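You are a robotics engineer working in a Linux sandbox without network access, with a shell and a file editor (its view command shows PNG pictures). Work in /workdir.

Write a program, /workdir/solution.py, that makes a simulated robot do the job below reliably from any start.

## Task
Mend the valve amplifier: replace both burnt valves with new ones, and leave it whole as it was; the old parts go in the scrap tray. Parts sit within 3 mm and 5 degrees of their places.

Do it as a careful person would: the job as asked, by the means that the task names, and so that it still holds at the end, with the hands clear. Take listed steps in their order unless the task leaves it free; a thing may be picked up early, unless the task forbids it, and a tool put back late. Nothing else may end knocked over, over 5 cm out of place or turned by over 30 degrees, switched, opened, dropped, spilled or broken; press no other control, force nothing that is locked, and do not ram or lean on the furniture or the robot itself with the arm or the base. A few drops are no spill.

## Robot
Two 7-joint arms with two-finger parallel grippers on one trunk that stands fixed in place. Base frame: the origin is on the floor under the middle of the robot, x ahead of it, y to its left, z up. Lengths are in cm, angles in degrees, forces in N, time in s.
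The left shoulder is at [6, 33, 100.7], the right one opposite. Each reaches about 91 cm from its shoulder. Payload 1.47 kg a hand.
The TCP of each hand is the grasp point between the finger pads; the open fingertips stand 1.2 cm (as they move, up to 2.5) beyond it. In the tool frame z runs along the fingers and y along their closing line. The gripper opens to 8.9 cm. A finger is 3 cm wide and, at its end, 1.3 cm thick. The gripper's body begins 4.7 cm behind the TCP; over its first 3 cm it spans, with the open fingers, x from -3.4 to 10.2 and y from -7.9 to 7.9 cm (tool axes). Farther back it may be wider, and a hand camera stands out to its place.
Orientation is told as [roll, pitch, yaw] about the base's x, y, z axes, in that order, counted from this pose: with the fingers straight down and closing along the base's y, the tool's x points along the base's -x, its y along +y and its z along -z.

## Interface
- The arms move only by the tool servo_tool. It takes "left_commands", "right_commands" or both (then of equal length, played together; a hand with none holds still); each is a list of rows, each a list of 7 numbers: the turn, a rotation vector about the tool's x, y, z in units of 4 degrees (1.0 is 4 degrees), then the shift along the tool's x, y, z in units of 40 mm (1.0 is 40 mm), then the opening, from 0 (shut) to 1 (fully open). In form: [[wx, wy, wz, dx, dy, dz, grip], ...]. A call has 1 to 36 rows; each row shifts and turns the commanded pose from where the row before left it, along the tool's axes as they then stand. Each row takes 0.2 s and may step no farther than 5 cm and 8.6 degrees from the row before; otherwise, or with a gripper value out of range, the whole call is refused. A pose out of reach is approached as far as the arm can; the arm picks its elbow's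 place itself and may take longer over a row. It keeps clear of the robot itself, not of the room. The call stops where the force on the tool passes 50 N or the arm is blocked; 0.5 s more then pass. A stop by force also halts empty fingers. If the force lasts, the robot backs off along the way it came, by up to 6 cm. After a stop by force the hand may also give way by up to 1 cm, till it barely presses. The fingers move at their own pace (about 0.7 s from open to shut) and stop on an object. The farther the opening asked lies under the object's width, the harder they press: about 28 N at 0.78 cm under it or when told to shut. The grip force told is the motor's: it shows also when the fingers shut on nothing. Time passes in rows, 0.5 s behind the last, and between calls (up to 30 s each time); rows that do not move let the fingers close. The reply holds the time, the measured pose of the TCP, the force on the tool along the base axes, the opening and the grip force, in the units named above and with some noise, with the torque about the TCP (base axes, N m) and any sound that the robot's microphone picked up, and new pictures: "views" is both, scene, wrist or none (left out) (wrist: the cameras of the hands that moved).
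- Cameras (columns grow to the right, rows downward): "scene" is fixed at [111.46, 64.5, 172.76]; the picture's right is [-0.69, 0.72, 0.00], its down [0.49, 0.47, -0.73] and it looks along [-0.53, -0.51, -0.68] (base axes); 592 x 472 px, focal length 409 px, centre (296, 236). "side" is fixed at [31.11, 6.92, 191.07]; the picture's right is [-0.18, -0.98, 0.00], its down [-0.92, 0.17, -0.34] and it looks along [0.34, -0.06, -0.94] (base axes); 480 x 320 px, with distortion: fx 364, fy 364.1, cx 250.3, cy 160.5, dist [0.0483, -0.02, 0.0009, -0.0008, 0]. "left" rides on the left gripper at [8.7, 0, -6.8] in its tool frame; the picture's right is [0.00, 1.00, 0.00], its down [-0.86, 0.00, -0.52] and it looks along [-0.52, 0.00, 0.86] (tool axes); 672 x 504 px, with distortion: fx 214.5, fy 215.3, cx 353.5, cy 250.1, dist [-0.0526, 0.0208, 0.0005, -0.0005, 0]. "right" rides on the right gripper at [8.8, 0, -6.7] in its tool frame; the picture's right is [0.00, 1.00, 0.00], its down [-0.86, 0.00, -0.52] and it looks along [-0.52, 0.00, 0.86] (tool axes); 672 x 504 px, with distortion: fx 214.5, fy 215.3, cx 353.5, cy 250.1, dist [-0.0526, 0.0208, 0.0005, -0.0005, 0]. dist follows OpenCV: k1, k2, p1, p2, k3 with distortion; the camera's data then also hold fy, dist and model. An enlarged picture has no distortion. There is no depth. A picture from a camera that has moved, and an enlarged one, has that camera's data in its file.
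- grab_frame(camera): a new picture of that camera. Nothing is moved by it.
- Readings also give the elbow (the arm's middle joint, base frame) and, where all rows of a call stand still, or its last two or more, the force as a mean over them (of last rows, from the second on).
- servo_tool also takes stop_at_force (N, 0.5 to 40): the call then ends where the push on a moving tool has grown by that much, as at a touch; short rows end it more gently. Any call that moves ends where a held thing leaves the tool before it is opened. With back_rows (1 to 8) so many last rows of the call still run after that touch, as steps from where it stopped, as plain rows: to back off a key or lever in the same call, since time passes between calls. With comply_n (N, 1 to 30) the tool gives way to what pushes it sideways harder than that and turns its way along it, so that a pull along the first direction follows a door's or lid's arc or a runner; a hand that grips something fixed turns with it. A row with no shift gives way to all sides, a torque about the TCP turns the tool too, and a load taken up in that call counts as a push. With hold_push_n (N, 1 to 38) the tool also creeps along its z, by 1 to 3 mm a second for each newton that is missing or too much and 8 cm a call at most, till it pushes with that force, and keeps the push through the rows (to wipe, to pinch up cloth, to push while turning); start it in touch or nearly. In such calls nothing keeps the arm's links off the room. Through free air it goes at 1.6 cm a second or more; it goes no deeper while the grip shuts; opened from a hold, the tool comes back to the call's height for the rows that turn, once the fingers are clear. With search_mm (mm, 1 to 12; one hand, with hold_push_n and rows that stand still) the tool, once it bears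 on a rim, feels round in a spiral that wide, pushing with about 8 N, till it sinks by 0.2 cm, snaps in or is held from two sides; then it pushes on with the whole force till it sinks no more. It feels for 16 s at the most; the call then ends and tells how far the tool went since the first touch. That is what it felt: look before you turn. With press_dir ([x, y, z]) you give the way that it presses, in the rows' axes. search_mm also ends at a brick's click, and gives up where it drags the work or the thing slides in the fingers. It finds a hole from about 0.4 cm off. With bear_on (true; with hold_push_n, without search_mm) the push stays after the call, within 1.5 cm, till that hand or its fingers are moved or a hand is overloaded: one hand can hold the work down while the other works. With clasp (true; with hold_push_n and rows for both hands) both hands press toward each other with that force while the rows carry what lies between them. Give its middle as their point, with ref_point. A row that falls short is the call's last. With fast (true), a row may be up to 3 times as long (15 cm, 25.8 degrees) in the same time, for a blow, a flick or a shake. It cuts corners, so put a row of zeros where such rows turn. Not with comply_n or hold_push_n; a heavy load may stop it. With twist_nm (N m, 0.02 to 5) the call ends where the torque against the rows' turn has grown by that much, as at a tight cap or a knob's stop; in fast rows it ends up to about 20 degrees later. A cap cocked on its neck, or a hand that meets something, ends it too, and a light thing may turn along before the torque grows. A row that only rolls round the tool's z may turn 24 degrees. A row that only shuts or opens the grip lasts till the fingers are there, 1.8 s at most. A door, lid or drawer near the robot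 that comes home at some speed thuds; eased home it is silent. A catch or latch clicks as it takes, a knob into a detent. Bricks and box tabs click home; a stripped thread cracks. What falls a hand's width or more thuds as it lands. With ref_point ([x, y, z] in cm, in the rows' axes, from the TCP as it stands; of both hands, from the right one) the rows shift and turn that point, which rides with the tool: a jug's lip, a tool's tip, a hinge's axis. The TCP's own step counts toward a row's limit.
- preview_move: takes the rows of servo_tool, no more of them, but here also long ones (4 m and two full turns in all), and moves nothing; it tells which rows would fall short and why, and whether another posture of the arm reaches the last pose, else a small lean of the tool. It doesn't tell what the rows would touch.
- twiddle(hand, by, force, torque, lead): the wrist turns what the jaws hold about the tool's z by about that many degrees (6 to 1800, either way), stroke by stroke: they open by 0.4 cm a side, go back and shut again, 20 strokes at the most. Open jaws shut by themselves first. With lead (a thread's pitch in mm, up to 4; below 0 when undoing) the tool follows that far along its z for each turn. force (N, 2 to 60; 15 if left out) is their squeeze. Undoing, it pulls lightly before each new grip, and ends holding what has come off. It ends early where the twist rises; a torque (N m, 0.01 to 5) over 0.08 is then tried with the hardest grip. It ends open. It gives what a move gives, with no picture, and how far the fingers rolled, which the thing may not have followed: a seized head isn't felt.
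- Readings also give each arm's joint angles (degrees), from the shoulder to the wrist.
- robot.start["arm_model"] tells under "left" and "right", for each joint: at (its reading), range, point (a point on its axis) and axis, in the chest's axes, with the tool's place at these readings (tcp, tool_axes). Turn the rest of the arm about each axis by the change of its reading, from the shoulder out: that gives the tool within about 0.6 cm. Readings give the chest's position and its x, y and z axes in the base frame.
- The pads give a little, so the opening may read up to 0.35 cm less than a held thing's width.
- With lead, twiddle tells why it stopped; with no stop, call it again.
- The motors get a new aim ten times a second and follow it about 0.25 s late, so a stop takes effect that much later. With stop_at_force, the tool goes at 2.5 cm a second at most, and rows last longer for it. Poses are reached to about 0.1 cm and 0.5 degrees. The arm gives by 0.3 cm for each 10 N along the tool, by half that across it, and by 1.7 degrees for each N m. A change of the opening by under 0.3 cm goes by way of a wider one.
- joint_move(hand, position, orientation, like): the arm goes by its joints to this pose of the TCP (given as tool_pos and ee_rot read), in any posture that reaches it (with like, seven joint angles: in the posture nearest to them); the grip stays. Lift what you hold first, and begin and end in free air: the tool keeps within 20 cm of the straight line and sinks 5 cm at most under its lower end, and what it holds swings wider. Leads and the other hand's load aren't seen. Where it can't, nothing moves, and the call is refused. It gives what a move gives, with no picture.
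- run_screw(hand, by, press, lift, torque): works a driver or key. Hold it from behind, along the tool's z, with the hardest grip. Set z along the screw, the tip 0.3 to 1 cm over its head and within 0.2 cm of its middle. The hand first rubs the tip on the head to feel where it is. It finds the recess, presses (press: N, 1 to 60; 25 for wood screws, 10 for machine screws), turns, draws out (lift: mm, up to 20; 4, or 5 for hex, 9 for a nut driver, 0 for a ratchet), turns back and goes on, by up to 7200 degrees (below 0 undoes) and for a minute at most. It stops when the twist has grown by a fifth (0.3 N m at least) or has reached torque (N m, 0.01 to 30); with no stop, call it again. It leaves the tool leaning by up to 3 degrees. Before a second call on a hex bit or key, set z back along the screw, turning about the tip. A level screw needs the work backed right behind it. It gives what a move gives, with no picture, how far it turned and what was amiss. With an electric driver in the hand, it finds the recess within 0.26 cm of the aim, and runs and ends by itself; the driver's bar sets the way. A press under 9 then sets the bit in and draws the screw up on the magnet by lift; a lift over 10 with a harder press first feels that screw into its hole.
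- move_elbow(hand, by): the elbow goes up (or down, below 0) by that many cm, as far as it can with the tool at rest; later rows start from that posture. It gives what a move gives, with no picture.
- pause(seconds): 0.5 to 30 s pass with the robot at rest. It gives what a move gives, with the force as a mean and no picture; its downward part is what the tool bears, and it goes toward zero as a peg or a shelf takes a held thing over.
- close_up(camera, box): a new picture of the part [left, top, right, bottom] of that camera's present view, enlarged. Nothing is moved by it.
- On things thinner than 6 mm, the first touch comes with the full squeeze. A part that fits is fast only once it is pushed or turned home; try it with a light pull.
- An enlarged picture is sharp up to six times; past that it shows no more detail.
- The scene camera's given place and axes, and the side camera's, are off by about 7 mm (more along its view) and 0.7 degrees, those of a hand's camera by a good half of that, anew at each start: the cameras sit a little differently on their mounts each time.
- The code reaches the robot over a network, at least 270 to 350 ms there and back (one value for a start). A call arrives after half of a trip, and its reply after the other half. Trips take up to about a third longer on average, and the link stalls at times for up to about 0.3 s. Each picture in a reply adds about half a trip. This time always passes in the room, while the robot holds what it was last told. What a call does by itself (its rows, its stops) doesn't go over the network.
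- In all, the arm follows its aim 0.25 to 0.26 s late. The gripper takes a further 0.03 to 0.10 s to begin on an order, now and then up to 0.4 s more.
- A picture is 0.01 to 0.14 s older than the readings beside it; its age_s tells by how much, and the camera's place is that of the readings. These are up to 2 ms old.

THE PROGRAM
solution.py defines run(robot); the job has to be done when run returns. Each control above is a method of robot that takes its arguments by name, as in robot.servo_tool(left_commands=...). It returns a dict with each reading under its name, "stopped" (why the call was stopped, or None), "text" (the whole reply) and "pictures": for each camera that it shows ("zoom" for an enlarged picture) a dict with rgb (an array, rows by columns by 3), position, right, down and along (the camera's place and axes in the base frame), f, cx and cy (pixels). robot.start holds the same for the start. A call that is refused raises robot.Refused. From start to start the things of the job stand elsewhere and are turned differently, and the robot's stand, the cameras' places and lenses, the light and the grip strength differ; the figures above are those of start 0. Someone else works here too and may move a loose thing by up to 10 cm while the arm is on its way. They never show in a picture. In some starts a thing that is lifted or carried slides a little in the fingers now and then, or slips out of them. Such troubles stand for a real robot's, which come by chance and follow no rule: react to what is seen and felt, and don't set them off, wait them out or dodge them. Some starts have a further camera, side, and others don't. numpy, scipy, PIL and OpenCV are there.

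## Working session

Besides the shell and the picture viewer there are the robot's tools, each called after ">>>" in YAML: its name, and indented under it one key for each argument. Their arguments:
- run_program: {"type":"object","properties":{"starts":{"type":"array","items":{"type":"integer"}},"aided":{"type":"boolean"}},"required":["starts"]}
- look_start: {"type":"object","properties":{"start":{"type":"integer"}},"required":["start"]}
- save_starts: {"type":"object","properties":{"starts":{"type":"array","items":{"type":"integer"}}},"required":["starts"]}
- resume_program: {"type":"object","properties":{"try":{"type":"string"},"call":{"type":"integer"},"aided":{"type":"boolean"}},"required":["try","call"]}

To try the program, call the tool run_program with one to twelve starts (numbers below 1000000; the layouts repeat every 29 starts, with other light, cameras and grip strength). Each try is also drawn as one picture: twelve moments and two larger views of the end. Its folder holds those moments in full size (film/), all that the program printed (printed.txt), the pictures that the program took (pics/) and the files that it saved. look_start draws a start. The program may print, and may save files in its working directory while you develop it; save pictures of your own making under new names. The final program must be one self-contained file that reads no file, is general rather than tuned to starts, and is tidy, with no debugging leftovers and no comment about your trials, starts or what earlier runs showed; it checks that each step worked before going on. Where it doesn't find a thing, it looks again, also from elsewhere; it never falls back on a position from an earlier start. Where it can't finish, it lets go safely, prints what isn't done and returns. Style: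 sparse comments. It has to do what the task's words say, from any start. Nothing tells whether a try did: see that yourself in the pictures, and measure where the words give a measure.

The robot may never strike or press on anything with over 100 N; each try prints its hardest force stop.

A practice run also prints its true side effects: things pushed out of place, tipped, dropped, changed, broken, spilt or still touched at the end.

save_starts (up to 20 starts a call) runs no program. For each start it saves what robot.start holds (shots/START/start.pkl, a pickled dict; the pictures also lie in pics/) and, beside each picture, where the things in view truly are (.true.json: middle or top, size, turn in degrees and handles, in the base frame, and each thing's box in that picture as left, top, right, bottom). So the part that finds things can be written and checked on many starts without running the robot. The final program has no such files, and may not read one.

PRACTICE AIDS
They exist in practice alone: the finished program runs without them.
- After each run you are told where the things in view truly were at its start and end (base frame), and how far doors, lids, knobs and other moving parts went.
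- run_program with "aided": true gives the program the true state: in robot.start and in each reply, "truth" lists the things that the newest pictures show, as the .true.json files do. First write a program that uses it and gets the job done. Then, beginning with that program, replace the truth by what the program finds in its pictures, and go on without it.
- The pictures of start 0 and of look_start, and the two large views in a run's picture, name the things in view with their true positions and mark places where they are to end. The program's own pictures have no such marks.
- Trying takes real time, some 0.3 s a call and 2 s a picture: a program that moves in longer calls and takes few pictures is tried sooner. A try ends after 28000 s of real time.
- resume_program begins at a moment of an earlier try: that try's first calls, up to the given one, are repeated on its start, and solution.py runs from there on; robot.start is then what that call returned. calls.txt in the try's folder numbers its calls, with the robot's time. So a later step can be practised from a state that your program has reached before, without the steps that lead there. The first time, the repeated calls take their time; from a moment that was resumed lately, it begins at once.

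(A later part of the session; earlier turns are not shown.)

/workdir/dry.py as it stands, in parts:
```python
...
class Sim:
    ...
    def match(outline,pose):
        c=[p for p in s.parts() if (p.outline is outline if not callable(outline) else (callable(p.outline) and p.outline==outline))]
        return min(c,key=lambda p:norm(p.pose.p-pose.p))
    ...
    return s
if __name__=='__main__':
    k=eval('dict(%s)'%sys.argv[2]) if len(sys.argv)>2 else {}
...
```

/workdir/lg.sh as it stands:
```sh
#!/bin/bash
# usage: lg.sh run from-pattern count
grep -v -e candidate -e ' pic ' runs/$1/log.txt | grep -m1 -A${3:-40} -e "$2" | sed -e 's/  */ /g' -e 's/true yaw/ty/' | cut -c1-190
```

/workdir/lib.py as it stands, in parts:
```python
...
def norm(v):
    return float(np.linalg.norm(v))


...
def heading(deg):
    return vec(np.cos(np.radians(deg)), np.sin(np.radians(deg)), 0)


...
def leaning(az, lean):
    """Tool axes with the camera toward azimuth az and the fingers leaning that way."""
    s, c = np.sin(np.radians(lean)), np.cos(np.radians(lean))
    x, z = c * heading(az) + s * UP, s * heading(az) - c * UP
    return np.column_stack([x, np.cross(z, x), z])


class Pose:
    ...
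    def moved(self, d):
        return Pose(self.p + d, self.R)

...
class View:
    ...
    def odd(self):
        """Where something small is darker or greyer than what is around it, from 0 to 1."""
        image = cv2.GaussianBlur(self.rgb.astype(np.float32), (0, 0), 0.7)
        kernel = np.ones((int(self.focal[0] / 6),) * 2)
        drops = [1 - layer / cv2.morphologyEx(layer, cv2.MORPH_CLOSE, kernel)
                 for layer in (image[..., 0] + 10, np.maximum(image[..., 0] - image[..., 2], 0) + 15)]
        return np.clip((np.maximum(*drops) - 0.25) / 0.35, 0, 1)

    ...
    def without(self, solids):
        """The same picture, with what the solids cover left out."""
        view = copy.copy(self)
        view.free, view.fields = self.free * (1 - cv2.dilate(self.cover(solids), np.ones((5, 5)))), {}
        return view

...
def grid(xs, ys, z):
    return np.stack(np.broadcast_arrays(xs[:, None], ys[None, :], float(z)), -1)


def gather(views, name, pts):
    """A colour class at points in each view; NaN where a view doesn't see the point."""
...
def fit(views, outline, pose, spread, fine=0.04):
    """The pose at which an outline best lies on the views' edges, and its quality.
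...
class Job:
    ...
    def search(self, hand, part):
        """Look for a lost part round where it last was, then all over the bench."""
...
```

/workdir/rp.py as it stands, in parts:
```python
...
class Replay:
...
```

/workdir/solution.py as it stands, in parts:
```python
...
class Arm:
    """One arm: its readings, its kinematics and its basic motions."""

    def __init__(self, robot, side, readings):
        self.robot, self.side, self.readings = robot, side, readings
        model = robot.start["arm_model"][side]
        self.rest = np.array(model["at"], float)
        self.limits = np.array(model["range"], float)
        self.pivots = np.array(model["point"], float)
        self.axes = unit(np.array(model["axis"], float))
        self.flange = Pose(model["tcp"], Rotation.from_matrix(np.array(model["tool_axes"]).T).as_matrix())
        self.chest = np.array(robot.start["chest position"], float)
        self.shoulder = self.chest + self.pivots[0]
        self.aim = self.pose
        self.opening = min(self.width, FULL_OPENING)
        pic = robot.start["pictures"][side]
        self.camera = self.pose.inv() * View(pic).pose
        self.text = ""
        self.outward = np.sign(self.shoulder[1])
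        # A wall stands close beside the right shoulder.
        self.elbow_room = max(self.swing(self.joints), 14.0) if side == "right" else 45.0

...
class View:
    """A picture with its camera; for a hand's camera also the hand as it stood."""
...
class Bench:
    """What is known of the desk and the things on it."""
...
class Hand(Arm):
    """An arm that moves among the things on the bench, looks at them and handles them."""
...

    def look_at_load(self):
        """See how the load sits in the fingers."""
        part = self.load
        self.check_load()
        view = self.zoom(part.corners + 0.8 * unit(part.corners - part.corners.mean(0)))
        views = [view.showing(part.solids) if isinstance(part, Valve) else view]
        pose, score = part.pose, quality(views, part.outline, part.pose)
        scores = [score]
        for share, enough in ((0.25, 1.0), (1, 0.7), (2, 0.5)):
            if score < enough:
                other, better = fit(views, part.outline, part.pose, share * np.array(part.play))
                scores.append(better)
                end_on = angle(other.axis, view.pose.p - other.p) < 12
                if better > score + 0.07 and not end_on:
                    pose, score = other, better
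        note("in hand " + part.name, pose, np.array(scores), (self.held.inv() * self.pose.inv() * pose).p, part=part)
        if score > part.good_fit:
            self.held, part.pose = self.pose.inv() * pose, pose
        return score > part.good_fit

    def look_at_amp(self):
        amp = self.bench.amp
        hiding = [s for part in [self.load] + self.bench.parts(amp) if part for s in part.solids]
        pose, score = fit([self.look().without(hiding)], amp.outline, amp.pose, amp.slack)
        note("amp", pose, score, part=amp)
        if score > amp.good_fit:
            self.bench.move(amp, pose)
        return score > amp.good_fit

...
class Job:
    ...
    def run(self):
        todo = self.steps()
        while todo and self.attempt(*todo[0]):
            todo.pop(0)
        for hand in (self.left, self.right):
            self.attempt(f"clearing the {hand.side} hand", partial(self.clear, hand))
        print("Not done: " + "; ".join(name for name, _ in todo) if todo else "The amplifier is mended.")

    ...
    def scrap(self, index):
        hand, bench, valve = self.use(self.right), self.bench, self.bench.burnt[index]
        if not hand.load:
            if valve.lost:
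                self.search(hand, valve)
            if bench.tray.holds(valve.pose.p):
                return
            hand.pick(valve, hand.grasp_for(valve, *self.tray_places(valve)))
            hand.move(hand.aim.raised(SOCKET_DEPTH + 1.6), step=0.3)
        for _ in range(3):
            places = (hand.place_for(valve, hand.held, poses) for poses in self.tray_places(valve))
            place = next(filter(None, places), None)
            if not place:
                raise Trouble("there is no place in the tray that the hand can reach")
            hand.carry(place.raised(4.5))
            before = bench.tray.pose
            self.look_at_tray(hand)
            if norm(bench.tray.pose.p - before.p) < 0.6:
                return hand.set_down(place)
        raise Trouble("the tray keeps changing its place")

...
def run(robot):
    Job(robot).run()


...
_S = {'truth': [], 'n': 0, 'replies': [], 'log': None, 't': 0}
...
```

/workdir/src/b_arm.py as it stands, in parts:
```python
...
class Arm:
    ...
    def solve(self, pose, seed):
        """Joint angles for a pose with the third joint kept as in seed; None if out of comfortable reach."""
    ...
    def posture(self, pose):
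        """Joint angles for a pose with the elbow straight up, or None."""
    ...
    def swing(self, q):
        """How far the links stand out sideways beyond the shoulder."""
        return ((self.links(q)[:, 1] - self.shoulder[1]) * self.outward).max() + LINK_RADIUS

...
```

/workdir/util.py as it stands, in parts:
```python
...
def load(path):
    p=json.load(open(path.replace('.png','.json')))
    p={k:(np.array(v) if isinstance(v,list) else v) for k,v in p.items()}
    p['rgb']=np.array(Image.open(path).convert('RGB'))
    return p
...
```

>>> run_program:
  starts: [27,1,52,36]
  aided: true

```text
start 27: the program ran to its end; ended at 380 s after 208 calls; force stops 0; side effects: none; picture: runs/018_start27/film.png
truly, at the start (base frame, cm): valve cage middle [61.6, -2.0, 86.2], turned -90.0 degrees; small valve middle [61.6, 6.1, 83.0], turned -90.0 degrees; small valve middle [61.6, 1.4, 83.0], turned -90.0 degrees; power valve middle [52.9, 31.9, 79.5], turned 117.0 degrees; power valve middle [57.2, 15.1, 76.6], turned 94.0 degrees; burnt valve middle [61.6, -4.0, 83.9], turned -90.0 degrees; burnt valve middle [61.6, -9.5, 83.9], turned -90.0 degrees; scrap tray top [63.0, -26.5, 75.4], turned -90.0 degrees; valve holder middle [66.1, 22.5, 76.3], turned -88.0 degrees; valve amplifier gain knob middle [56.5, 0.1, 77.6], turned to 150.0 degrees (shut 0.0, open 300.0); valve amplifier treble knob middle [56.5, -8.2, 77.6], turned to 150.0 degrees (shut 0.0, open 300.0); valve amplifier bass knob middle [56.5, -4.1, 77.6], turned to 150.0 degrees (shut 0.0, open 300.0); valve amplifier middle [64.8, -2.0, 80.8], turned -90.0 degrees
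truly, at the end (base frame, cm): valve cage middle [61.6, -2.0, 86.2], turned -90.0 degrees; small valve middle [61.6, 6.1, 83.0], turned -90.0 degrees; small valve middle [61.6, 1.4, 83.0], turned -90.0 degrees; power valve middle [61.6, -4.0, 83.9], turned 57.0 degrees; power valve middle [61.6, -9.5, 83.9], turned 35.0 degrees; burnt valve middle [66.1, -23.7, 79.9], turned -135.0 degrees; burnt valve middle [60.6, -29.2, 79.9], turned -105.0 degrees; scrap tray top [63.0, -26.5, 75.4], turned -90.0 degrees
truly, parts that move: valve amplifier gain knob turns from 0 (shut) to 300 (open) degrees: 150 at the start, 150 to 150 on the way, 150 at the end; valve amplifier treble knob turns from 0 (shut) to 300 (open) degrees: 150 at the start, 150 to 150 on the way, 150 at the end; valve amplifier bass knob turns from 0 (shut) to 300 (open) degrees: 150 at the start, 150 to 150 on the way, 150 at the end; channel four fader slides from 0 (shut) to 56 (open) mm: -0 at the start, -0 to -0 on the way, -0 at the end; main fader slides from 0 (shut) to 56 (open) mm: 40 at the start, 40 to 40 on the way, 40 at the end; channel three fader slides from 0 (shut) to 56 (open) mm: 28 at the start, 28 to 28 on the way, 28 at the end; channel two fader slides from 0 (shut) to 56 (open) mm: -0 at the start, -0 to -0 on the way, -0 at the end; channel one fader slides from 0 (shut) to 56 (open) mm: 4 at the start, 4 to 4 on the way, 4 at the end
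The amplifier is mended.

start 1: the program ran to its end; ended at 382 s after 203 calls; force stops 0; side effects: none; picture: runs/018_start1/film.png
truly, at the start (base frame, cm): valve cage middle [56.6, -12.0, 86.2], turned -90.0 degrees; small valve middle [56.6, -3.9, 83.0], turned -90.0 degrees; small valve middle [56.6, -8.6, 83.0], turned -90.0 degrees; power valve middle [47.1, 15.3, 79.5], turned -102.0 degrees; power valve middle [60.2, 11.0, 79.5], turned 161.0 degrees; burnt valve middle [56.6, -14.0, 83.9], turned -90.0 degrees; burnt valve middle [56.6, -19.5, 83.9], turned -90.0 degrees; scrap tray top [58.0, -36.5, 75.4], turned -90.0 degrees; valve amplifier treble knob middle [51.5, -18.2, 77.6], turned to 150.0 degrees (shut 0.0, open 300.0); valve amplifier bass knob middle [51.5, -14.1, 77.6], turned to 150.0 degrees (shut 0.0, open 300.0); valve amplifier gain knob middle [51.5, -9.9, 77.6], turned to 150.0 degrees (shut 0.0, open 300.0); valve amplifier middle [59.8, -12.0, 80.8], turned -90.0 degrees; scrap tray middle [58.0, -36.5, 76.5], turned -90.0 degrees; valve holder middle [54.0, 13.0, 76.3], turned -90.0 degrees
truly, at the end (base frame, cm): valve cage middle [56.5, -12.0, 86.2], turned -90.0 degrees; small valve middle [56.6, -3.9, 83.0], turned -90.0 degrees; small valve middle [56.6, -8.6, 83.0], turned -90.0 degrees; power valve middle [56.6, -14.0, 83.9], turned -147.0 degrees; power valve middle [56.6, -19.5, 83.9], turned 148.0 degrees; burnt valve middle [61.0, -33.5, 79.9], turned -105.0 degrees; burnt valve middle [55.3, -39.3, 79.9], turned -105.0 degrees; scrap tray top [58.0, -36.5, 75.4], turned -90.0 degrees
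truly, parts that move: valve amplifier treble knob turns from 0 (shut) to 300 (open) degrees: 150 at the start, 150 to 150 on the way, 150 at the end; valve amplifier bass knob turns from 0 (shut) to 300 (open) degrees: 150 at the start, 150 to 150 on the way, 150 at the end; valve amplifier gain knob turns from 0 (shut) to 300 (open) degrees: 150 at the start, 150 to 150 on the way, 150 at the end; channel four fader slides from 0 (shut) to 56 (open) mm: -0 at the start, -0 to -0 on the way, -0 at the end; main fader slides from 0 (shut) to 56 (open) mm: 40 at the start, 40 to 40 on the way, 40 at the end; channel three fader slides from 0 (shut) to 56 (open) mm: 28 at the start, 28 to 28 on the way, 28 at the end; channel two fader slides from 0 (shut) to 56 (open) mm: -0 at the start, -0 to -0 on the way, -0 at the end; channel one fader slides from 0 (shut) to 56 (open) mm: 4 at the start, 4 to 4 on the way, 4 at the end
The amplifier is mended.

start 52: the program ran to its end; ended at 384 s after 211 calls; force stops 0; side effects: none; picture: runs/018_start52/film.png
truly, at the start (base frame, cm): valve cage middle [36.6, -7.0, 86.2], turned -90.0 degrees; small valve middle [36.6, 1.1, 83.0], turned -90.0 degrees; small valve middle [36.6, -3.6, 83.0], turned -90.0 degrees; power valve middle [34.8, 31.1, 79.5], turned -165.0 degrees; power valve middle [28.6, -8.4, 79.5], turned -107.0 degrees; burnt valve middle [36.6, -9.0, 83.9], turned -90.0 degrees; burnt valve middle [36.6, -14.5, 83.9], turned -90.0 degrees; scrap tray top [38.0, -31.5, 75.4], turned -90.0 degrees; scrap tray middle [38.0, -31.5, 76.5], turned -90.0 degrees; valve amplifier middle [39.8, -7.0, 80.8], turned -90.0 degrees; valve amplifier treble knob middle [31.5, -13.2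, 77.6], turned to 150.0 degrees (shut 0.0, open 300.0); valve holder middle [34.0, 18.0, 76.3], turned -90.0 degrees; valve amplifier gain knob middle [31.5, -4.9, 77.6], turned to 150.0 degrees (shut 0.0, open 300.0); valve amplifier bass knob middle [31.5, -9.1, 77.6], turned to 150.0 degrees (shut 0.0, open 300.0); straight instrument plug middle [54.0, 23.3, 75.6], turned 0.0 degrees
truly, at the end (base frame, cm): valve cage middle [36.5, -7.1, 86.2], turned -90.0 degrees; small valve middle [36.6, 1.1, 83.0], turned -90.0 degrees; small valve middle [36.6, -3.6, 83.0], turned -90.0 degrees; power valve middle [36.6, -9.0, 83.9], turned 135.0 degrees; power valve middle [36.6, -14.5, 83.9], turned -152.0 degrees; burnt valve middle [41.1, -28.7, 79.9], turned -90.0 degrees; burnt valve middle [35.6, -33.9, 79.9], turned -105.0 degrees; scrap tray top [38.0, -31.5, 75.4], turned -90.0 degrees; scrap tray middle [38.0, -31.5, 76.5], turned -90.0 degrees
truly, parts that move: valve amplifier treble knob turns from 0 (shut) to 300 (open) degrees: 150 at the start, 150 to 150 on the way, 150 at the end; valve amplifier gain knob turns from 0 (shut) to 300 (open) degrees: 150 at the start, 150 to 150 on the way, 150 at the end; valve amplifier bass knob turns from 0 (shut) to 300 (open) degrees: 150 at the start, 150 to 150 on the way, 150 at the end; amplifier treble knob turns from 0 (shut) to 300 (open) degrees: 150 at the start, 150 to 150 on the way, 150 at the end; channel four fader slides from 0 (shut) to 56 (open) mm: -0 at the start, -0 to -0 on the way, -0 at the end; channel three fader slides from 0 (shut) to 56 (open) mm: 28 at the start, 28 to 28 on the way, 28 at the end; channel two fader slides from 0 (shut) to 56 (open) mm: -0 at the start, -0 to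 -0 on the way, -0 at the end; channel one fader slides from 0 (shut) to 56 (open) mm: 4 at the start, 4 to 4 on the way, 4 at the end
The amplifier is mended.

start 36: the program ran to its end; ended at 380 s after 207 calls; force stops 0; side effects: none; picture: runs/018_start36/film.png
truly, at the start (base frame, cm): valve cage middle [41.6, -2.0, 86.2], turned -90.0 degrees; small valve middle [41.6, 6.1, 83.0], turned -90.0 degrees; small valve middle [41.6, 1.4, 83.0], turned -90.0 degrees; power valve middle [40.5, 35.5, 79.5], turned 157.0 degrees; power valve middle [43.9, 18.1, 79.5], turned 137.0 degrees; burnt valve middle [41.6, -4.0, 83.9], turned -90.0 degrees; burnt valve middle [41.6, -9.5, 83.9], turned -90.0 degrees; scrap tray top [43.0, -26.5, 75.4], turned -90.0 degrees; valve amplifier treble knob middle [36.5, -8.2, 77.6], turned to 150.0 degrees (shut 0.0, open 300.0); valve holder middle [50.2, 24.1, 76.3], turned -108.0 degrees; valve amplifier middle [44.8, -2.0, 80.8], turned -90.0 degrees; valve amplifier bass knob middle [36.5, -4.1, 77.6], turned to 150.0 degrees (shut 0.0, open 300.0); scrap tray middle [43.0, -26.5, 76.5], turned -90.0 degrees; valve amplifier gain knob middle [36.5, 0.1, 77.6], turned to 150.0 degrees (shut 0.0, open 300.0); straight instrument plug middle [59.0, 28.3, 75.6], turned 0.0 degrees; instrument cord middle [67.5, -2.6, 75.3]
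truly, at the end (base frame, cm): valve cage middle [41.6, -2.0, 86.2], turned -90.0 degrees; small valve middle [41.6, 6.1, 83.0], turned -90.0 degrees; small valve middle [41.6, 1.4, 83.0], turned -90.0 degrees; power valve middle [41.6, -4.0, 83.9], turned 97.0 degrees; power valve middle [41.6, -9.5, 83.9], turned 122.0 degrees; burnt valve middle [46.7, -24.0, 79.9], turned -135.0 degrees; burnt valve middle [40.4, -29.0, 79.9], turned -135.0 degrees; scrap tray top [43.0, -26.5, 75.4], turned -90.0 degrees; scrap tray middle [43.0, -26.5, 76.5], turned -90.0 degrees
truly, parts that move: valve amplifier treble knob turns from 0 (shut) to 300 (open) degrees: 150 at the start, 150 to 150 on the way, 150 at the end; valve amplifier bass knob turns from 0 (shut) to 300 (open) degrees: 150 at the start, 150 to 150 on the way, 150 at the end; valve amplifier gain knob turns from 0 (shut) to 300 (open) degrees: 150 at the start, 150 to 150 on the way, 150 at the end; channel one fader slides from 0 (shut) to 56 (open) mm: 4 at the start, 4 to 4 on the way, 4 at the end; channel four pan knob turns from 0 (shut) to 300 (open) degrees: 179 at the start, 179 to 179 on the way, 179 at the end; channel three pan knob turns from 0 (shut) to 300 (open) degrees: 140 at the start, 140 to 140 on the way, 140 at the end; channel four bass knob turns from 0 (shut) to 300 (open) degrees: 131 at the start, 131 to 131 on the way, 131 at the end; channel four fader slides from 0 (shut) to 56 (open) mm: -0 at the start, -0 to -0 on the way, -0 at the end
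The amplifier is mended.
```

```bash
cd /workdir && cat > an.py <<'E'
import sys,re,glob,numpy as np
for d in sys.argv[1:]:
    L=open(d+'/log.txt').read().split('\n')
    sc={}; err={}; odd=[]; sw=0; F=0
    for l in L:
        if l.startswith('# !!') or 'REFUSED' in l: odd.append(l[:150])
        m=re.match(r'# (locate \w+|in hand \w+|amp|tray|find \w+) .*?az -?\d+ (\[[^\]]*\]|[-\d.]+)',l)
        if m:
            v=max(map(float,m.group(2).strip('[]').split())); sc.setdefault(m.group(1),[]).append(v)
        m2=re.search(r'ERR \[([^\]]*)\]',l)
        if m and m2:
            e=np.array(m2.group(1).split(),float); err.setdefault(m.group(1),[]).append(np.hypot(*e[:2]))
        m=re.search(r' R .*sw ([\d.]+)',l)
        if m: sw=max(sw,float(m.group(1)))
        m=re.search(r'F\[([^\]]*)\]',l)
        if m:
            f=np.linalg.norm(np.array(m.group(1).split(),float))
            if f>6 and 'hold_push' not in l and 'stop_at' not in l: odd.append(re.sub(' +',' ',l)[:120])
        if re.search('heard|short|leant',l): odd.append(re.sub(' +',' ',l)[:220])
    print(d,L[-2],'swing',sw)
    print('   ',{k:(min(v),round(max(err.get(k,[0])),2)) for k,v in sc.items()})
    for o in odd[:int(12)]: print('    ',o)
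E
python3 an.py runs/018_*
```

```text
runs/018_start1 cpu 66 s swing 12.1
    {'find amp': (0.57, 0), 'find tray': (0.61, 0), 'locate cage': (0.71, np.float64(0.06)), 'in hand cage': (0.76, np.float64(0.07)), 'locate burnt': (0.61, np.float64(0.17)), 'tray': (0.75, np.float64(0.19)), 'in hand burnt': (0.73, np.float64(0.12)), 'locate new': (0.71, np.float64(0.08)), 'in hand new': (0.65, np.float64(0.09)), 'amp': (0.46, np.float64(0.06))}
      75 t164 R servo10 [ 56.52 -19.51 89.63] az 60 tl 0 w 2.91 F[ 0 0 -1] J3 1 J7 -45 sw 8.2 heard: pop
      96 t199 R servo10 [ 56.48 -14.11 89.6 ] az 60 tl 0 w 2.89 F[0 0 0] J3 1 J7 -39 sw 6.4 heard: pop
      131 t257 L servo15 [ 56.52 -19.48 86.7 ] az -30 tl 12 w 2.86 F[-1 1 0] J3 6 J7 22 sw 1.1 {'stop_at_force': 8} TOUCH heard: snap
      133 t260 L servo4 [ 56.49 -19.47 86.69] az -30 tl 12 w 2.86 F[ 5 -4 0] J3 6 J7 22 sw 1.2 
      139 t269 L servo4 [ 56.52 -19.49 86.7 ] az -30 tl 12 w 2.86 F[-1 2 -6] J3 6 J7 22 sw 1.1 
      161 t308 L servo15 [ 56.58 -14. 86.61] az -75 tl 12 w 2.87 F[ 0 2 -1] J3 12 J7 -33 sw 2.3 {'stop_at_force': 8} TOUCH heard: snap
      163 t311 L servo4 [ 56.56 -13.97 86.61] az -75 tl 12 w 2.87 F[ 6 -6 -2] J3 12 J7 -33 sw 2.4 
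      164 t313 L servo4 [ 56.57 -13.99 86.61] az -75 tl 12 w 2.87 F[-2 3 5] J3 12 J7 -33 sw 2.4 
      171 t324 L servo4 [ 56.58 -13.99 86.62] az -75 tl 12 w 2.87 F[-1 0 -7] J3 12 J7 -33 sw 2.3 
runs/018_start27 cpu 56 s swing 11.6
    {'find amp': (0.56, 0), 'find tray': (0.57, 0), 'locate cage': (0.7, np.float64(0.06)), 'in hand cage': (0.78, np.float64(0.06)), 'locate burnt': (0.61, np.float64(0.11)), 'tray': (0.6, np.float64(0.47)), 'in hand burnt': (0.71, np.float64(0.18)), 'locate new': (0.63, np.float64(0.08)), 'in hand new': (0.63, np.float64(0.09)), 'amp': (0.4, np.float64(0.21))}
      75 t157 R servo10 [61.61 -9.49 89.57] az 60 tl 0 w 2.87 F[ 0 -1 0] J3 2 J7 -36 sw 3.9 heard: pop
      97 t192 R servo10 [61.57 -3.99 89.53] az 60 tl 0 w 2.81 F[ 0 0 -1] J3 3 J7 -32 sw 3.2 heard: pop
      135 t257 L servo15 [ 60.4 -10.64 87.34] az 225 tl 40 w 2.88 F[ 7 -4 -1] J3 20 J7 -68 sw 0.8 {'stop_at_force': 8} TOUCH heard: snap
      145 t273 L servo4 [ 60.44 -10.63 87.35] az 225 tl 40 w 2.88 F[-2 -3 -5] J3 20 J7 -69 sw 0.8 
      169 t314 L servo15 [61.57 -3.96 86.61] az -60 tl 0 w 2.89 F[-3 2 1] J3 15 J7 -20 sw 2.8 {'stop_at_force': 8} TOUCH heard: snap
      171 t317 L servo4 [61.55 -3.94 86.61] az -60 tl 0 w 2.89 F[ 7 -4 -3] J3 16 J7 -20 sw 2.9 
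runs/018_start36 cpu 59 s swing 14.3
    {'find amp': (0.53, 0), 'find tray': (0.58, 0), 'locate cage': (0.68, np.float64(0.15)), 'in hand cage': (0.79, np.float64(0.06)), 'locate burnt': (0.68, np.float64(0.1)), 'tray': (0.54, np.float64(1.02)), 'in hand burnt': (0.75, np.float64(0.11)), 'locate new': (0.69, np.float64(0.15)), 'in hand new': (0.68, np.float64(0.19)), 'amp': (0.44, np.float64(0.04))}
      75 t161 R servo10 [41.62 -9.67 89.75] az 60 tl 0 w 2.82 F[-1 0 0] J3 4 J7 -27 sw 8.4 heard: pop
      96 t195 R servo10 [41.75 -4.1 89.71] az 60 tl 0 w 2.88 F[ 0 -1 -1] J3 6 J7 -21 sw 5.9 heard: pop
      136 t257 L servo15 [41.5 -9.44 86.74] az -30 tl 0 w 2.83 F[0 0 0] J3 15 J7 25 sw 3.3 {'stop_at_force': 8} TOUCH heard: snap
      138 t260 L servo4 [41.49 -9.43 86.74] az -30 tl 0 w 2.83 F[ 4 -5 -3] J3 15 J7 25 sw 3.3 
      143 t267 L servo4 [41.49 -9.44 86.74] az -30 tl 0 w 2.83 F[ 2 1 -8] J3 15 J7 25 sw 3.3 
      168 t311 L servo3 [41.53 -3.88 86.68] az -60 tl 0 w 2.86 F[0 1 0] J3 22 J7 -8 sw 4.2 {'hold_push_n': 10, 'search_mm': 5} stopped in row 3 (left hand): it sank and bears again, or is held from two sides; the commanded po
      170 t314 L servo4 [41.52 -3.86 86.68] az -60 tl 0 w 2.86 F[ 7 -10 -8] J3 22 J7 -9 sw 4.2 
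      171 t316 L servo4 [41.53 -3.88 86.68] az -60 tl 0 w 2.86 F[-4 5 7] J3 22 J7 -8 sw 4.1 
runs/018_start52 cpu 75 s swing 17.3
    {'find amp': (0.49, 0), 'find tray': (0.53, 0), 'locate cage': (0.71, np.float64(0.12)), 'in hand cage': (0.75, np.float64(0.1)), 'locate burnt': (0.57, np.float64(0.16)), 'tray': (0.66, np.float64(0.64)), 'in hand burnt': (0.69, np.float64(0.12)), 'locate new': (0.65, np.float64(0.12)), 'in hand new': (0.64, np.float64(0.15)), 'amp': (0.42, np.float64(0.07))}
      76 t162 R servo10 [ 36.59 -14.32 89.89] az 60 tl 0 w 2.83 F[ 0 0 -1] J3 3 J7 -29 sw 11.9 heard: pop
      98 t197 R servo10 [36.64 -8.76 89.68] az 60 tl 0 w 2.88 F[1 0 0] J3 3 J7 -22 sw 9.7 heard: pop
      136 t255 L servo15 [ 36.5 -14.44 86.73] az -45 tl 12 w 2.83 F[-3 3 0] J3 12 J7 20 sw 3.4 {'stop_at_force': 8} TOUCH heard: snap
      138 t258 L servo4 [ 36.45 -14.4 86.73] az -45 tl 12 w 2.83 F[ 6 -11 -6] J3 12 J7 21 sw 3.4 
      139 t260 L servo4 [ 36.47 -14.42 86.73] az -45 tl 12 w 2.83 F[-5 8 7] J3 12 J7 20 sw 3.4 
      140 t262 L servo4 [ 36.46 -14.41 86.73] az -45 tl 12 w 2.83 F[ 2 -7 -4] J3 12 J7 20 sw 3.4 
      170 t312 L servo15 [36.57 -8.99 86.8 ] az -60 tl 0 w 2.86 F[0 0 1] J3 24 J7 0 sw 3.8 {'stop_at_force': 8} TOUCH heard: snap
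      172 t315 L servo4 [36.56 -8.98 86.8 ] az -60 tl 0 w 2.86 F[ 6 -8 -7] J3 24 J7 0 sw 3.9 
      173 t317 L servo4 [36.57 -9. 86.8 ] az -60 tl 0 w 2.86 F[-2 5 4] J3 24 J7 0 sw 3.8 
```

```bash
cd /workdir && grep -h -e '# tray' runs/018_*/log.txt | cut -c1-150; grep ' R ' runs/018_start36/log.txt | sed -e 's/  */ /g' | awk '{for(i=1;i<=NF;i++) if($i=="sw" && $(i+1)>11) print}' | cut -c1-120; ./lg.sh 018_start52 ' 136 t' 16;  ./lg.sh 018_start36 ' 164 t' 18
```

```text
# tray [ 58.11 -36.4   74.97] yaw -0.0 tilt 0.0 az -0 0.87 ERR [ 0.11  0.1  -0.03] true yaw -90.0 tilt 0
# tray [ 58.17 -36.49  74.97] yaw -0.1 tilt 0.0 az -0 0.85 ERR [ 0.17  0.01 -0.03] true yaw -90.0 tilt 0
# tray [ 58.02 -36.69  74.97] yaw 0.5 tilt 0.0 az 0 0.75 ERR [ 0.02 -0.19 -0.03] true yaw -90.0 tilt 0
# tray [ 63.15 -26.48  74.99] yaw 0.4 tilt 0.0 az 0 0.74 ERR [ 0.15  0.02 -0.01] true yaw -90.0 tilt 0
# tray [ 63.46 -26.4   74.99] yaw -0.2 tilt 0.0 az -0 0.6 ERR [ 0.46  0.1  -0.01] true yaw -90.0 tilt 0
# tray [ 63.28 -26.79  74.99] yaw 0.0 tilt 0.0 az 0 0.69 ERR [ 0.28 -0.29 -0.01] true yaw -90.0 tilt 0
# tray [ 43.25 -26.57  75.07] yaw -0.8 tilt 0.0 az -0 0.67 ERR [ 0.25 -0.07  0.07] true yaw -90.0 tilt 0
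# tray [ 43.9  -26.77  75.07] yaw 0.2 tilt 0.0 az 0 0.54 ERR [ 0.9  -0.27  0.07] true yaw -90.0 tilt 0
# tray [ 43.95 -26.87  75.07] yaw 0.3 tilt 0.0 az 0 0.56 ERR [ 0.95 -0.37  0.07] true yaw -90.0 tilt 0
# tray [ 43.3  -26.79  75.07] yaw -0.3 tilt 0.0 az -0 0.68 ERR [ 0.3  -0.29  0.07] true yaw -90.0 tilt 0
# tray [ 38.23 -31.52  75.16] yaw 0.4 tilt 0.0 az 0 0.66 ERR [ 0.23 -0.02  0.16] true yaw -90.0 tilt 0
# tray [ 38.49 -31.09  75.16] yaw 0.7 tilt 0.0 az 0 0.8 ERR [0.49 0.41 0.16] true yaw -90.0 tilt 0
# tray [ 38.33 -31.73  75.16] yaw 0.2 tilt 0.0 az 0 0.71 ERR [ 0.33 -0.23  0.16] true yaw -90.0 tilt 0
 1 t4 R joint [ 46.56 -15.7 98.93] az 23 tl 10 w 8.88 F[-1 -1 0] J3 -1 J7 1 sw 11.7 
 2 t5 R servo1 [ 46.55 -15.68 97.06] az 23 tl 10 w 8.88 F[ 0 0 -1] J3 -1 J7 0 sw 11.5 
 3 t7 R pause [ 46.55 -15.7 97.08] az 23 tl 10 w 8.88 F[0 0 0] J3 -1 J7 0 sw 11.6 
 5 t8 R servo1 [ 46.68 -15.84 98.86] az 23 tl 10 w 8.88 F[0 0 0] J3 -1 J7 0 sw 11.8 
 21 t34 R joint [ 35.05 -33. 118.72] az 0 tl 0 w 8.88 F[ 1 -1 1] J3 -1 J7 0 sw 11.8 
 66 t146 R servo1 [ 35.05 -33.02 118.73] az 0 tl 0 w 4.74 F[1 0 0] J3 -1 J7 0 sw 11.8 
 77 t166 R servo12 [ 40.28 -28.98 87.54] az 15 tl 0 w 2.82 F[-1 0 0] J3 -11 J7 -5 sw 13.4 
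 78 t167 R servo1 [ 40.31 -28.96 87.31] az 15 tl 0 w 2.82 F[-1 1 0] J3 -11 J7 -5 sw 13.4 
 81 t170 R servo3 [ 40.3 -28.95 83.95] az 15 tl 0 w 2.82 F[ 0 -1 0] J3 -11 J7 -5 sw 12.7 
 82 t173 R servo10 [ 40.29 -29.05 82.71] az 15 tl 0 w 2.82 F[-1 0 -1] J3 -11 J7 -6 sw 12.4 {'stop_at_force': 3.5} TOUCH 
 83 t174 R servo1 [ 40.29 -29.05 82.71] az 15 tl 0 w 4.83 F[ 0 -1 0] J3 -11 J7 -6 sw 12.4 
 84 t176 R servo4 [ 40.32 -28.92 88.2 ] az 15 tl 0 w 4.83 F[0 0 0] J3 -10 J7 -5 sw 13.5 
 86 t178 R servo3 [ 40.28 -28.91 96.29] az 15 tl 0 w 4.83 F[ 0 0 -1] J3 -9 J7 -4 sw 14.3 
 110 t216 R servo3 [ 46.5 -23.94 96.41] az 15 tl 0 w 4.85 F[ 0 0 -1] J3 -5 J7 -2 sw 11.7 
 111 t218 R joint [ 45.01 -25.82 96.6 ] az 54 tl 10 w 4.85 F[0 0 0] J3 -2 J7 -52 sw 12.4 
 112 t219 R servo2 [ 44.89 -25.78 92.37] az 54 tl 10 w 4.85 F[0 1 0] J3 -2 J7 -53 sw 12.1 
 113 t220 R pause [ 44.86 -25.79 92.36] az 54 tl 10 w 4.85 F[1 0 0] J3 -2 J7 -53 sw 12.1 
 118 t225 R servo2 [ 44.87 -25.74 96.7 ] az 54 tl 10 w 4.85 F[-1 0 0] J3 -2 J7 -51 sw 12.4 
 119 t227 R joint [ 35.02 -33.04 118.74] az -0 tl 0 w 4.85 F[-1 -1 -1] J3 1 J7 -0 sw 11.2 
 136 t255 L servo15 [ 36.5 -14.44 86.73] az -45 tl 12 w 2.83 F[-3 3 0] J3 12 J7 20 sw 3.4 {'stop_at_force': 8} TOUCH heard: snap
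# lowered True [-0.12 0.04 -0.01] ERR [-0.1 0.07 0.16] ty -152.0 tilt 0
 137 t256 L servo3 [ 36.5 -14.45 86.73] az -45 tl 12 w 2.83 F[-6 9 13] J3 12 J7 20 sw 3.4 {'hold_push_n': 12} 
 138 t258 L servo4 [ 36.45 -14.4 86.73] az -45 tl 12 w 2.83 F[ 6 -11 -6] J3 12 J7 21 sw 3.4 
 139 t260 L servo4 [ 36.47 -14.42 86.73] az -45 tl 12 w 2.83 F[-5 8 7] J3 12 J7 20 sw 3.4 
 140 t262 L servo4 [ 36.46 -14.41 86.73] az -45 tl 12 w 2.83 F[ 2 -7 -4] J3 12 J7 20 sw 3.4 
 141 t263 L servo4 [ 36.47 -14.42 86.73] az -45 tl 12 w 2.83 F[-2 1 2] J3 12 J7 20 sw 3.4 
 142 t265 L servo4 [ 36.47 -14.42 86.73] az -45 tl 12 w 2.83 F[-1 0 -3] J3 12 J7 20 sw 3.4 
 143 t267 L servo4 [ 36.47 -14.42 86.73] az -45 tl 12 w 2.83 F[ 0 3 -1] J3 12 J7 20 sw 3.4 
# in hand new valve [ 36.47 -14.42 84.06] yaw 134.8 tilt 0.1 az 135 [0.68 0.71 0.71] [0. 0. 0.] ERR [-0.13 0.08 0.16] ty -152.0 tilt 0
# pushed [-0.14 0.05 -0.01] ERR [-0.13 0.08 0.16] ty -152.0 tilt 0
 145 t269 L servo4 [ 36.46 -14.42 86.73] az -45 tl 12 w 2.83 F[ 0 3 -1] J3 12 J7 20 sw 3.4 
 146 t271 L servo4 [ 36.46 -14.42 86.73] az -45 tl 12 w 2.83 F[ 3 1 -3] J3 12 J7 20 sw 3.4 
# pull 3.4 0.3 0.0
 147 t273 L servo4 [ 36.46 -14.42 86.73] az -45 tl 12 w 2.83 F[2 0 1] J3 12 J7 20 sw 3.4 
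 148 t274 L servo1 [ 36.37 -14.36 86.55] az -45 tl 12 w 4.85 F[0 0 0] J3 12 J7 21 sw 3.4 
 149 t276 L servo4 [ 36.38 -14.46 91.96] az -45 tl 12 w 4.85 F[0 0 1] J3 13 J7 19 sw 3.8 
```

```bash
cd /workdir && cat > /tmp/a.py <<'E'
import sys; sys.path.insert(0,'/workdir')
from dry import *
s=Sim(7); R=s.arms['right']
for p,az in [((41.6,-9.5,90),60),((40.3,-29,83),15),((40.3,-29,96),15),((35,-36,83),15),((35,-36,96),15),((50,-36,96),15),((35,-33,118),0),((46,-16,98),23),((60,-29,83),15)]:
    P=Pose(p,leaning(az,0)); q0=R.posture(P); out=[]
    for j3 in (-10,0,10,20,30):
        q=q0.copy(); q[2]=j3; q=R.solve(P,q); out.append('%.1f'%R.swing(q) if q is not None else None)
    print(p,q0.round(),out)
E
python3 /tmp/a.py
```

```text
(41.6, -9.5, 90) [ 33.  -3.   0. 132.  -0.  51. -27.] ['8.7', '8.4', '8.2', '8.0', '7.7']
(40.3, -29, 83) [  7. -10.   0. 153.  -0.  37.  -8.] ['12.3', '11.4', '10.5', '9.6', '8.5']
(40.3, -29, 96) [  7. -24.   0. 141.  -0.  62.  -8.] ['14.5', '12.3', '10.0', '7.5', '4.6']
(35, -36, 83) [ -6. -21.   0. 163.  -0.  38. -21.] ['12.7', '10.9', '9.1', '8.0', '8.0']
(35, -36, 96) [ -6. -36.   0. 150.  -0.  66. -21.] ['13.7', '10.1', '8.0', '8.0', '8.0']
(50, -36, 96) [ -4.  -5.   0. 124.  -0.  61. -19.] ['12.1', '11.7', '11.2', '10.8', '10.2']
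(35, -33, 118) [  0. -31.   0. 110.  -0. 101.   0.] ['15.5', '11.5', '7.4', '5.0', '5.0']
(46, -16, 98) [ 23.  -7.   0. 123.  -0.  64.   0.] ['10.9', '10.4', '9.8', '9.2', '8.5']
(60, -29, 83) [  4.  23.   0. 110.  -0.  47. -11.] ['8.5', '10.3', '12.0', '13.7', '15.6']
```

```bash
cd /workdir && mkdir -p cap && cat > cap.py <<'E'
"""Capture (view, state) at each look of a run, replayed through the run's own solution.py."""
import sys,importlib.util,pickle,copy,os,glob,numpy as np
from PIL import Image
def capture(path):
    spec=importlib.util.spec_from_file_location('old',path+'/solution.py'); M=importlib.util.module_from_spec(spec); spec.loader.exec_module(M)
    import rp
    M._S['path']='/tmp/cap%d.log'%os.getpid()
    rb=rp.Replay(path); job=M.Job(rb); out=[]; P=lambda p:(p.p.copy(),p.R.copy())
    def state():
        b=job.bench
        return dict(desk=b.desk,parts=[(type(p).__name__,p.name,P(p.pose),p.in_hand,p.on_amp) for p in [b.amp,b.tray,b.cage]+b.burnt+b.new if p],bare=np.packbits(b.bare),clutter=b.clutter.astype(np.float16))
    def wrap(cls,name):
        f=getattr(cls,name)
        def g(self,*a,**k):
            hand=self if cls is M.Hand else a[0]; k0=rb.k; before=state(); b=job.bench
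            part=a[0] if name=='locate' else hand.load
            idx=([b.amp,b.tray,b.cage]+b.burnt+b.new).index(part) if part else None
            r=f(self,*a,**k)
            calls=[i for i in range(k0,rb.k) if i in rb.file]
            if calls: out.append(dict(kind=name,call=calls[0],side=hand.side,camera=P(hand.camera),before=before,after=state(),part=idx,result=r is not False and r is not None,
                 readings={k:v for k,v in rb.replies[calls[0]][2].items() if k.startswith(('left_','right_'))} or dict(hand.readings),pic=list(rb.replies[calls[0]][2]['pictures'].values())[0],file=rb.file[calls[0]],truth=rb.replies[calls[0]][2].get('truth')))
            return r
        setattr(cls,name,g)
    for n in ('locate','look_at_load','look_at_amp','survey'): wrap(M.Hand,n)
    wrap(M.Job,'look_at_tray')
    try: job.run()
    except rp.End as e: print('ended at',e)
    start={k:v for k,v in rb.start.items()}
    pickle.dump(dict(start=start,looks=out,run=path),open('cap/'+os.path.basename(path)+'.pkl','wb')); print(path,len(out))
class Rb: pass
def looks(name,*kinds):
    """Yields (record, view, bench, hand) with the present code."""
    import lib
    d=pickle.load(open('cap/'+name+'.pkl','rb')); rb=Rb(); rb.start=d['start']
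    for r in d['looks']:
        if kinds and r['kind'] not in kinds: continue
        b=lib.Bench(); st=r['before']; b.desk=st['desk']; b.bare=np.unpackbits(st['bare'])[:b.bare.size].reshape(b.bare.shape)>0; b.clutter=st['clutter'].astype(np.float32); allp=[]
        for cls,nm,pose,ih,oa in st['parts']:
            p=getattr(lib,cls)(nm,lib.Pose(*pose),oa); p.in_hand=ih; allp.append(p)
        if allp: b.amp,b.tray,b.cage=allp[:3]; b.burnt=allp[3:5]; b.new=allp[5:]
        h=lib.Hand(rb,r['side'],dict(rb.start),b); h.readings.update(r['readings']); h.camera=lib.Pose(*r['camera'])
        v=lib.View(dict(r['pic'],rgb=np.array(Image.open(r['file']).convert('RGB'))),h)
        r['obj']=allp[r['part']] if r['part'] is not None else None
        r['posts']=[lib.Pose(*p[2]) for p in r['after']['parts']]
        yield r,v,b,h
if __name__=='__main__':
    for p in sys.argv[1:]: capture(p)
E
(python3 cap.py runs/018_start1 runs/018_start27 & python3 cap.py runs/018_start36 runs/018_start52; wait)
```

```text
The amplifier is mended.
runs/018_start1 50
The amplifier is mended.
runs/018_start27 50
The amplifier is mended.
runs/018_start36 51
The amplifier is mended.
runs/018_start52 50
```

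```bash
cd /workdir && cat > /tmp/a.py <<'E'
import sys; sys.path.insert(0,'/workdir')
from lib import *
import cap,lib
rng=np.random.default_rng(1); res={}
for name in sys.argv[1:]:
    for r,v,b,h in cap.looks(name,'locate','look_at_tray'):
        if r['kind']=='locate':
            p=r['obj']; T=r['posts'][r['part']]; sp=p.slack; view=v; fine=0.04
        else:
            p=b.tray; T=r['posts'][1]; sp=(1.2,1.2,0,0,0,8); view=v.without([s for x in b.burnt for s in x.solids]); fine=0.08
        for k in range(10 if isinstance(p,Valve) else 16):
            d=rng.uniform(1.8,5 if r['kind']=='locate' else 10)*heading(rng.choice([0,90,180,270])+rng.normal()*15 if k%2 else rng.uniform(0,360))
            pose,sc=fit([view],p.outline,T.moved(d),sp,fine); e=norm(pose.p-T.p)
            w=0
            if p is b.tray:
                pts=pose(grid(np.arange(-7,7.1,.5),np.arange(-6.25,6.3,.5),2.9)); w=np.nanmean(gather([view],'wood',pts))
            if e>0.6: res.setdefault(p.name,[]).append((sc,e,w))
        if p is b.tray: print('true wood',np.nanmean(gather([view],'wood',T(grid(np.arange(-7,7.1,.5),np.arange(-6.25,6.3,.5),2.9)))).round(3),end=' ')
print()
for k,a in res.items():
    a=np.array(a); a=a[np.argsort(-a[:,0])]; print(k,len(a),'>0.3:',(a[:,0]>.3).sum(),'>0.4:',(a[:,0]>.4).sum(),'>0.5:',(a[:,0]>.5).sum()); print(a[:12].T)
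E
(python3 /tmp/a.py 018_start1 018_start27 > /tmp/d1.txt 2>&1 & python3 /tmp/a.py 018_start36 018_start52 >/tmp/d2.txt 2>&1; wait); cat /tmp/d1.txt /tmp/d2.txt
```

```text
true wood 0.0 true wood 0.0 true wood 0.0 true wood 0.0 true wood 0.005 true wood 0.002 
cage 181 >0.3: 130 >0.4: 60 >0.5: 7
[[0.55 0.55 0.55 0.53 0.52 0.52 0.51 0.49 0.49 0.49 0.49 0.49]
 [1.3  0.81 0.66 2.89 2.4  2.41 0.7  4.5  1.51 5.07 3.84 3.84]
 [0.   0.   0.   0.   0.   0.   0.   0.   0.   0.   0.   0.  ]]
burnt valve 148 >0.3: 34 >0.4: 10 >0.5: 2
[[0.68 0.58 0.45 0.45 0.45 0.43 0.43 0.43 0.41 0.41 0.4  0.38]
 [5.66 5.58 5.23 5.23 5.23 0.86 0.86 1.15 0.61 0.61 1.22 1.26]
 [0.   0.   0.   0.   0.   0.   0.   0.   0.   0.   0.   0.  ]]
scrap tray 94 >0.3: 48 >0.4: 37 >0.5: 23
[[0.75 0.69 0.69 0.64 0.63 0.63 0.63 0.6  0.6  0.6  0.59 0.58]
 [1.15 4.7  4.7  3.42 2.47 2.47 0.76 1.81 1.81 1.81 4.79 5.01]
 [0.04 0.37 0.37 0.22 0.19 0.19 0.02 0.15 0.15 0.15 0.29 0.25]]
new valve 106 >0.3: 6 >0.4: 2 >0.5: 1
[[0.54 0.41 0.36 0.33 0.33 0.31 0.3  0.3  0.29 0.28 0.26 0.26]
 [5.51 0.89 0.99 1.28 5.42 0.8  2.33 5.53 1.06 4.49 3.19 1.11]
 [0.   0.   0.   0.   0.   0.   0.   0.   0.   0.   0.   0.  ]]
true wood 0.0 true wood 0.014 true wood 0.016 true wood 0.0 true wood 0.003 true wood 0.002 true wood 0.002 
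cage 175 >0.3: 132 >0.4: 59 >0.5: 7
[[0.56 0.54 0.54 0.53 0.53 0.52 0.51 0.5  0.49 0.48 0.48 0.48]
 [0.86 5.7  5.24 5.09 4.41 1.07 5.2  5.21 2.39 1.88 5.03 5.13]
 [0.   0.   0.   0.   0.   0.   0.   0.   0.   0.   0.   0.  ]]
burnt valve 145 >0.3: 35 >0.4: 5 >0.5: 2
[[0.84 0.52 0.44 0.41 0.4  0.4  0.39 0.38 0.38 0.36 0.35 0.35]
 [5.53 5.52 0.65 1.17 1.52 1.33 1.27 0.99 1.3  1.67 5.19 0.99]
 [0.   0.   0.   0.   0.   0.   0.   0.   0.   0.   0.   0.  ]]
scrap tray 112 >0.3: 50 >0.4: 37 >0.5: 15
[[0.71 0.7  0.66 0.59 0.59 0.58 0.55 0.55 0.55 0.55 0.55 0.53]
 [3.87 3.89 1.34 1.1  4.98 2.22 1.23 2.32 1.23 3.38 2.38 3.64]
 [0.28 0.28 0.05 0.02 0.19 0.17 0.   0.11 0.   0.18 0.12 0.39]]
new valve 107 >0.3: 12 >0.4: 2 >0.5: 1
[[0.62 0.46 0.38 0.36 0.33 0.33 0.33 0.32 0.32 0.32 0.32 0.32]
 [5.51 0.69 3.18 0.89 3.99 1.83 4.9  0.88 0.61 4.95 4.95 4.95]
 [0.   0.   0.   0.   0.   0.   0.   0.   0.   0.   0.   0.  ]]
```

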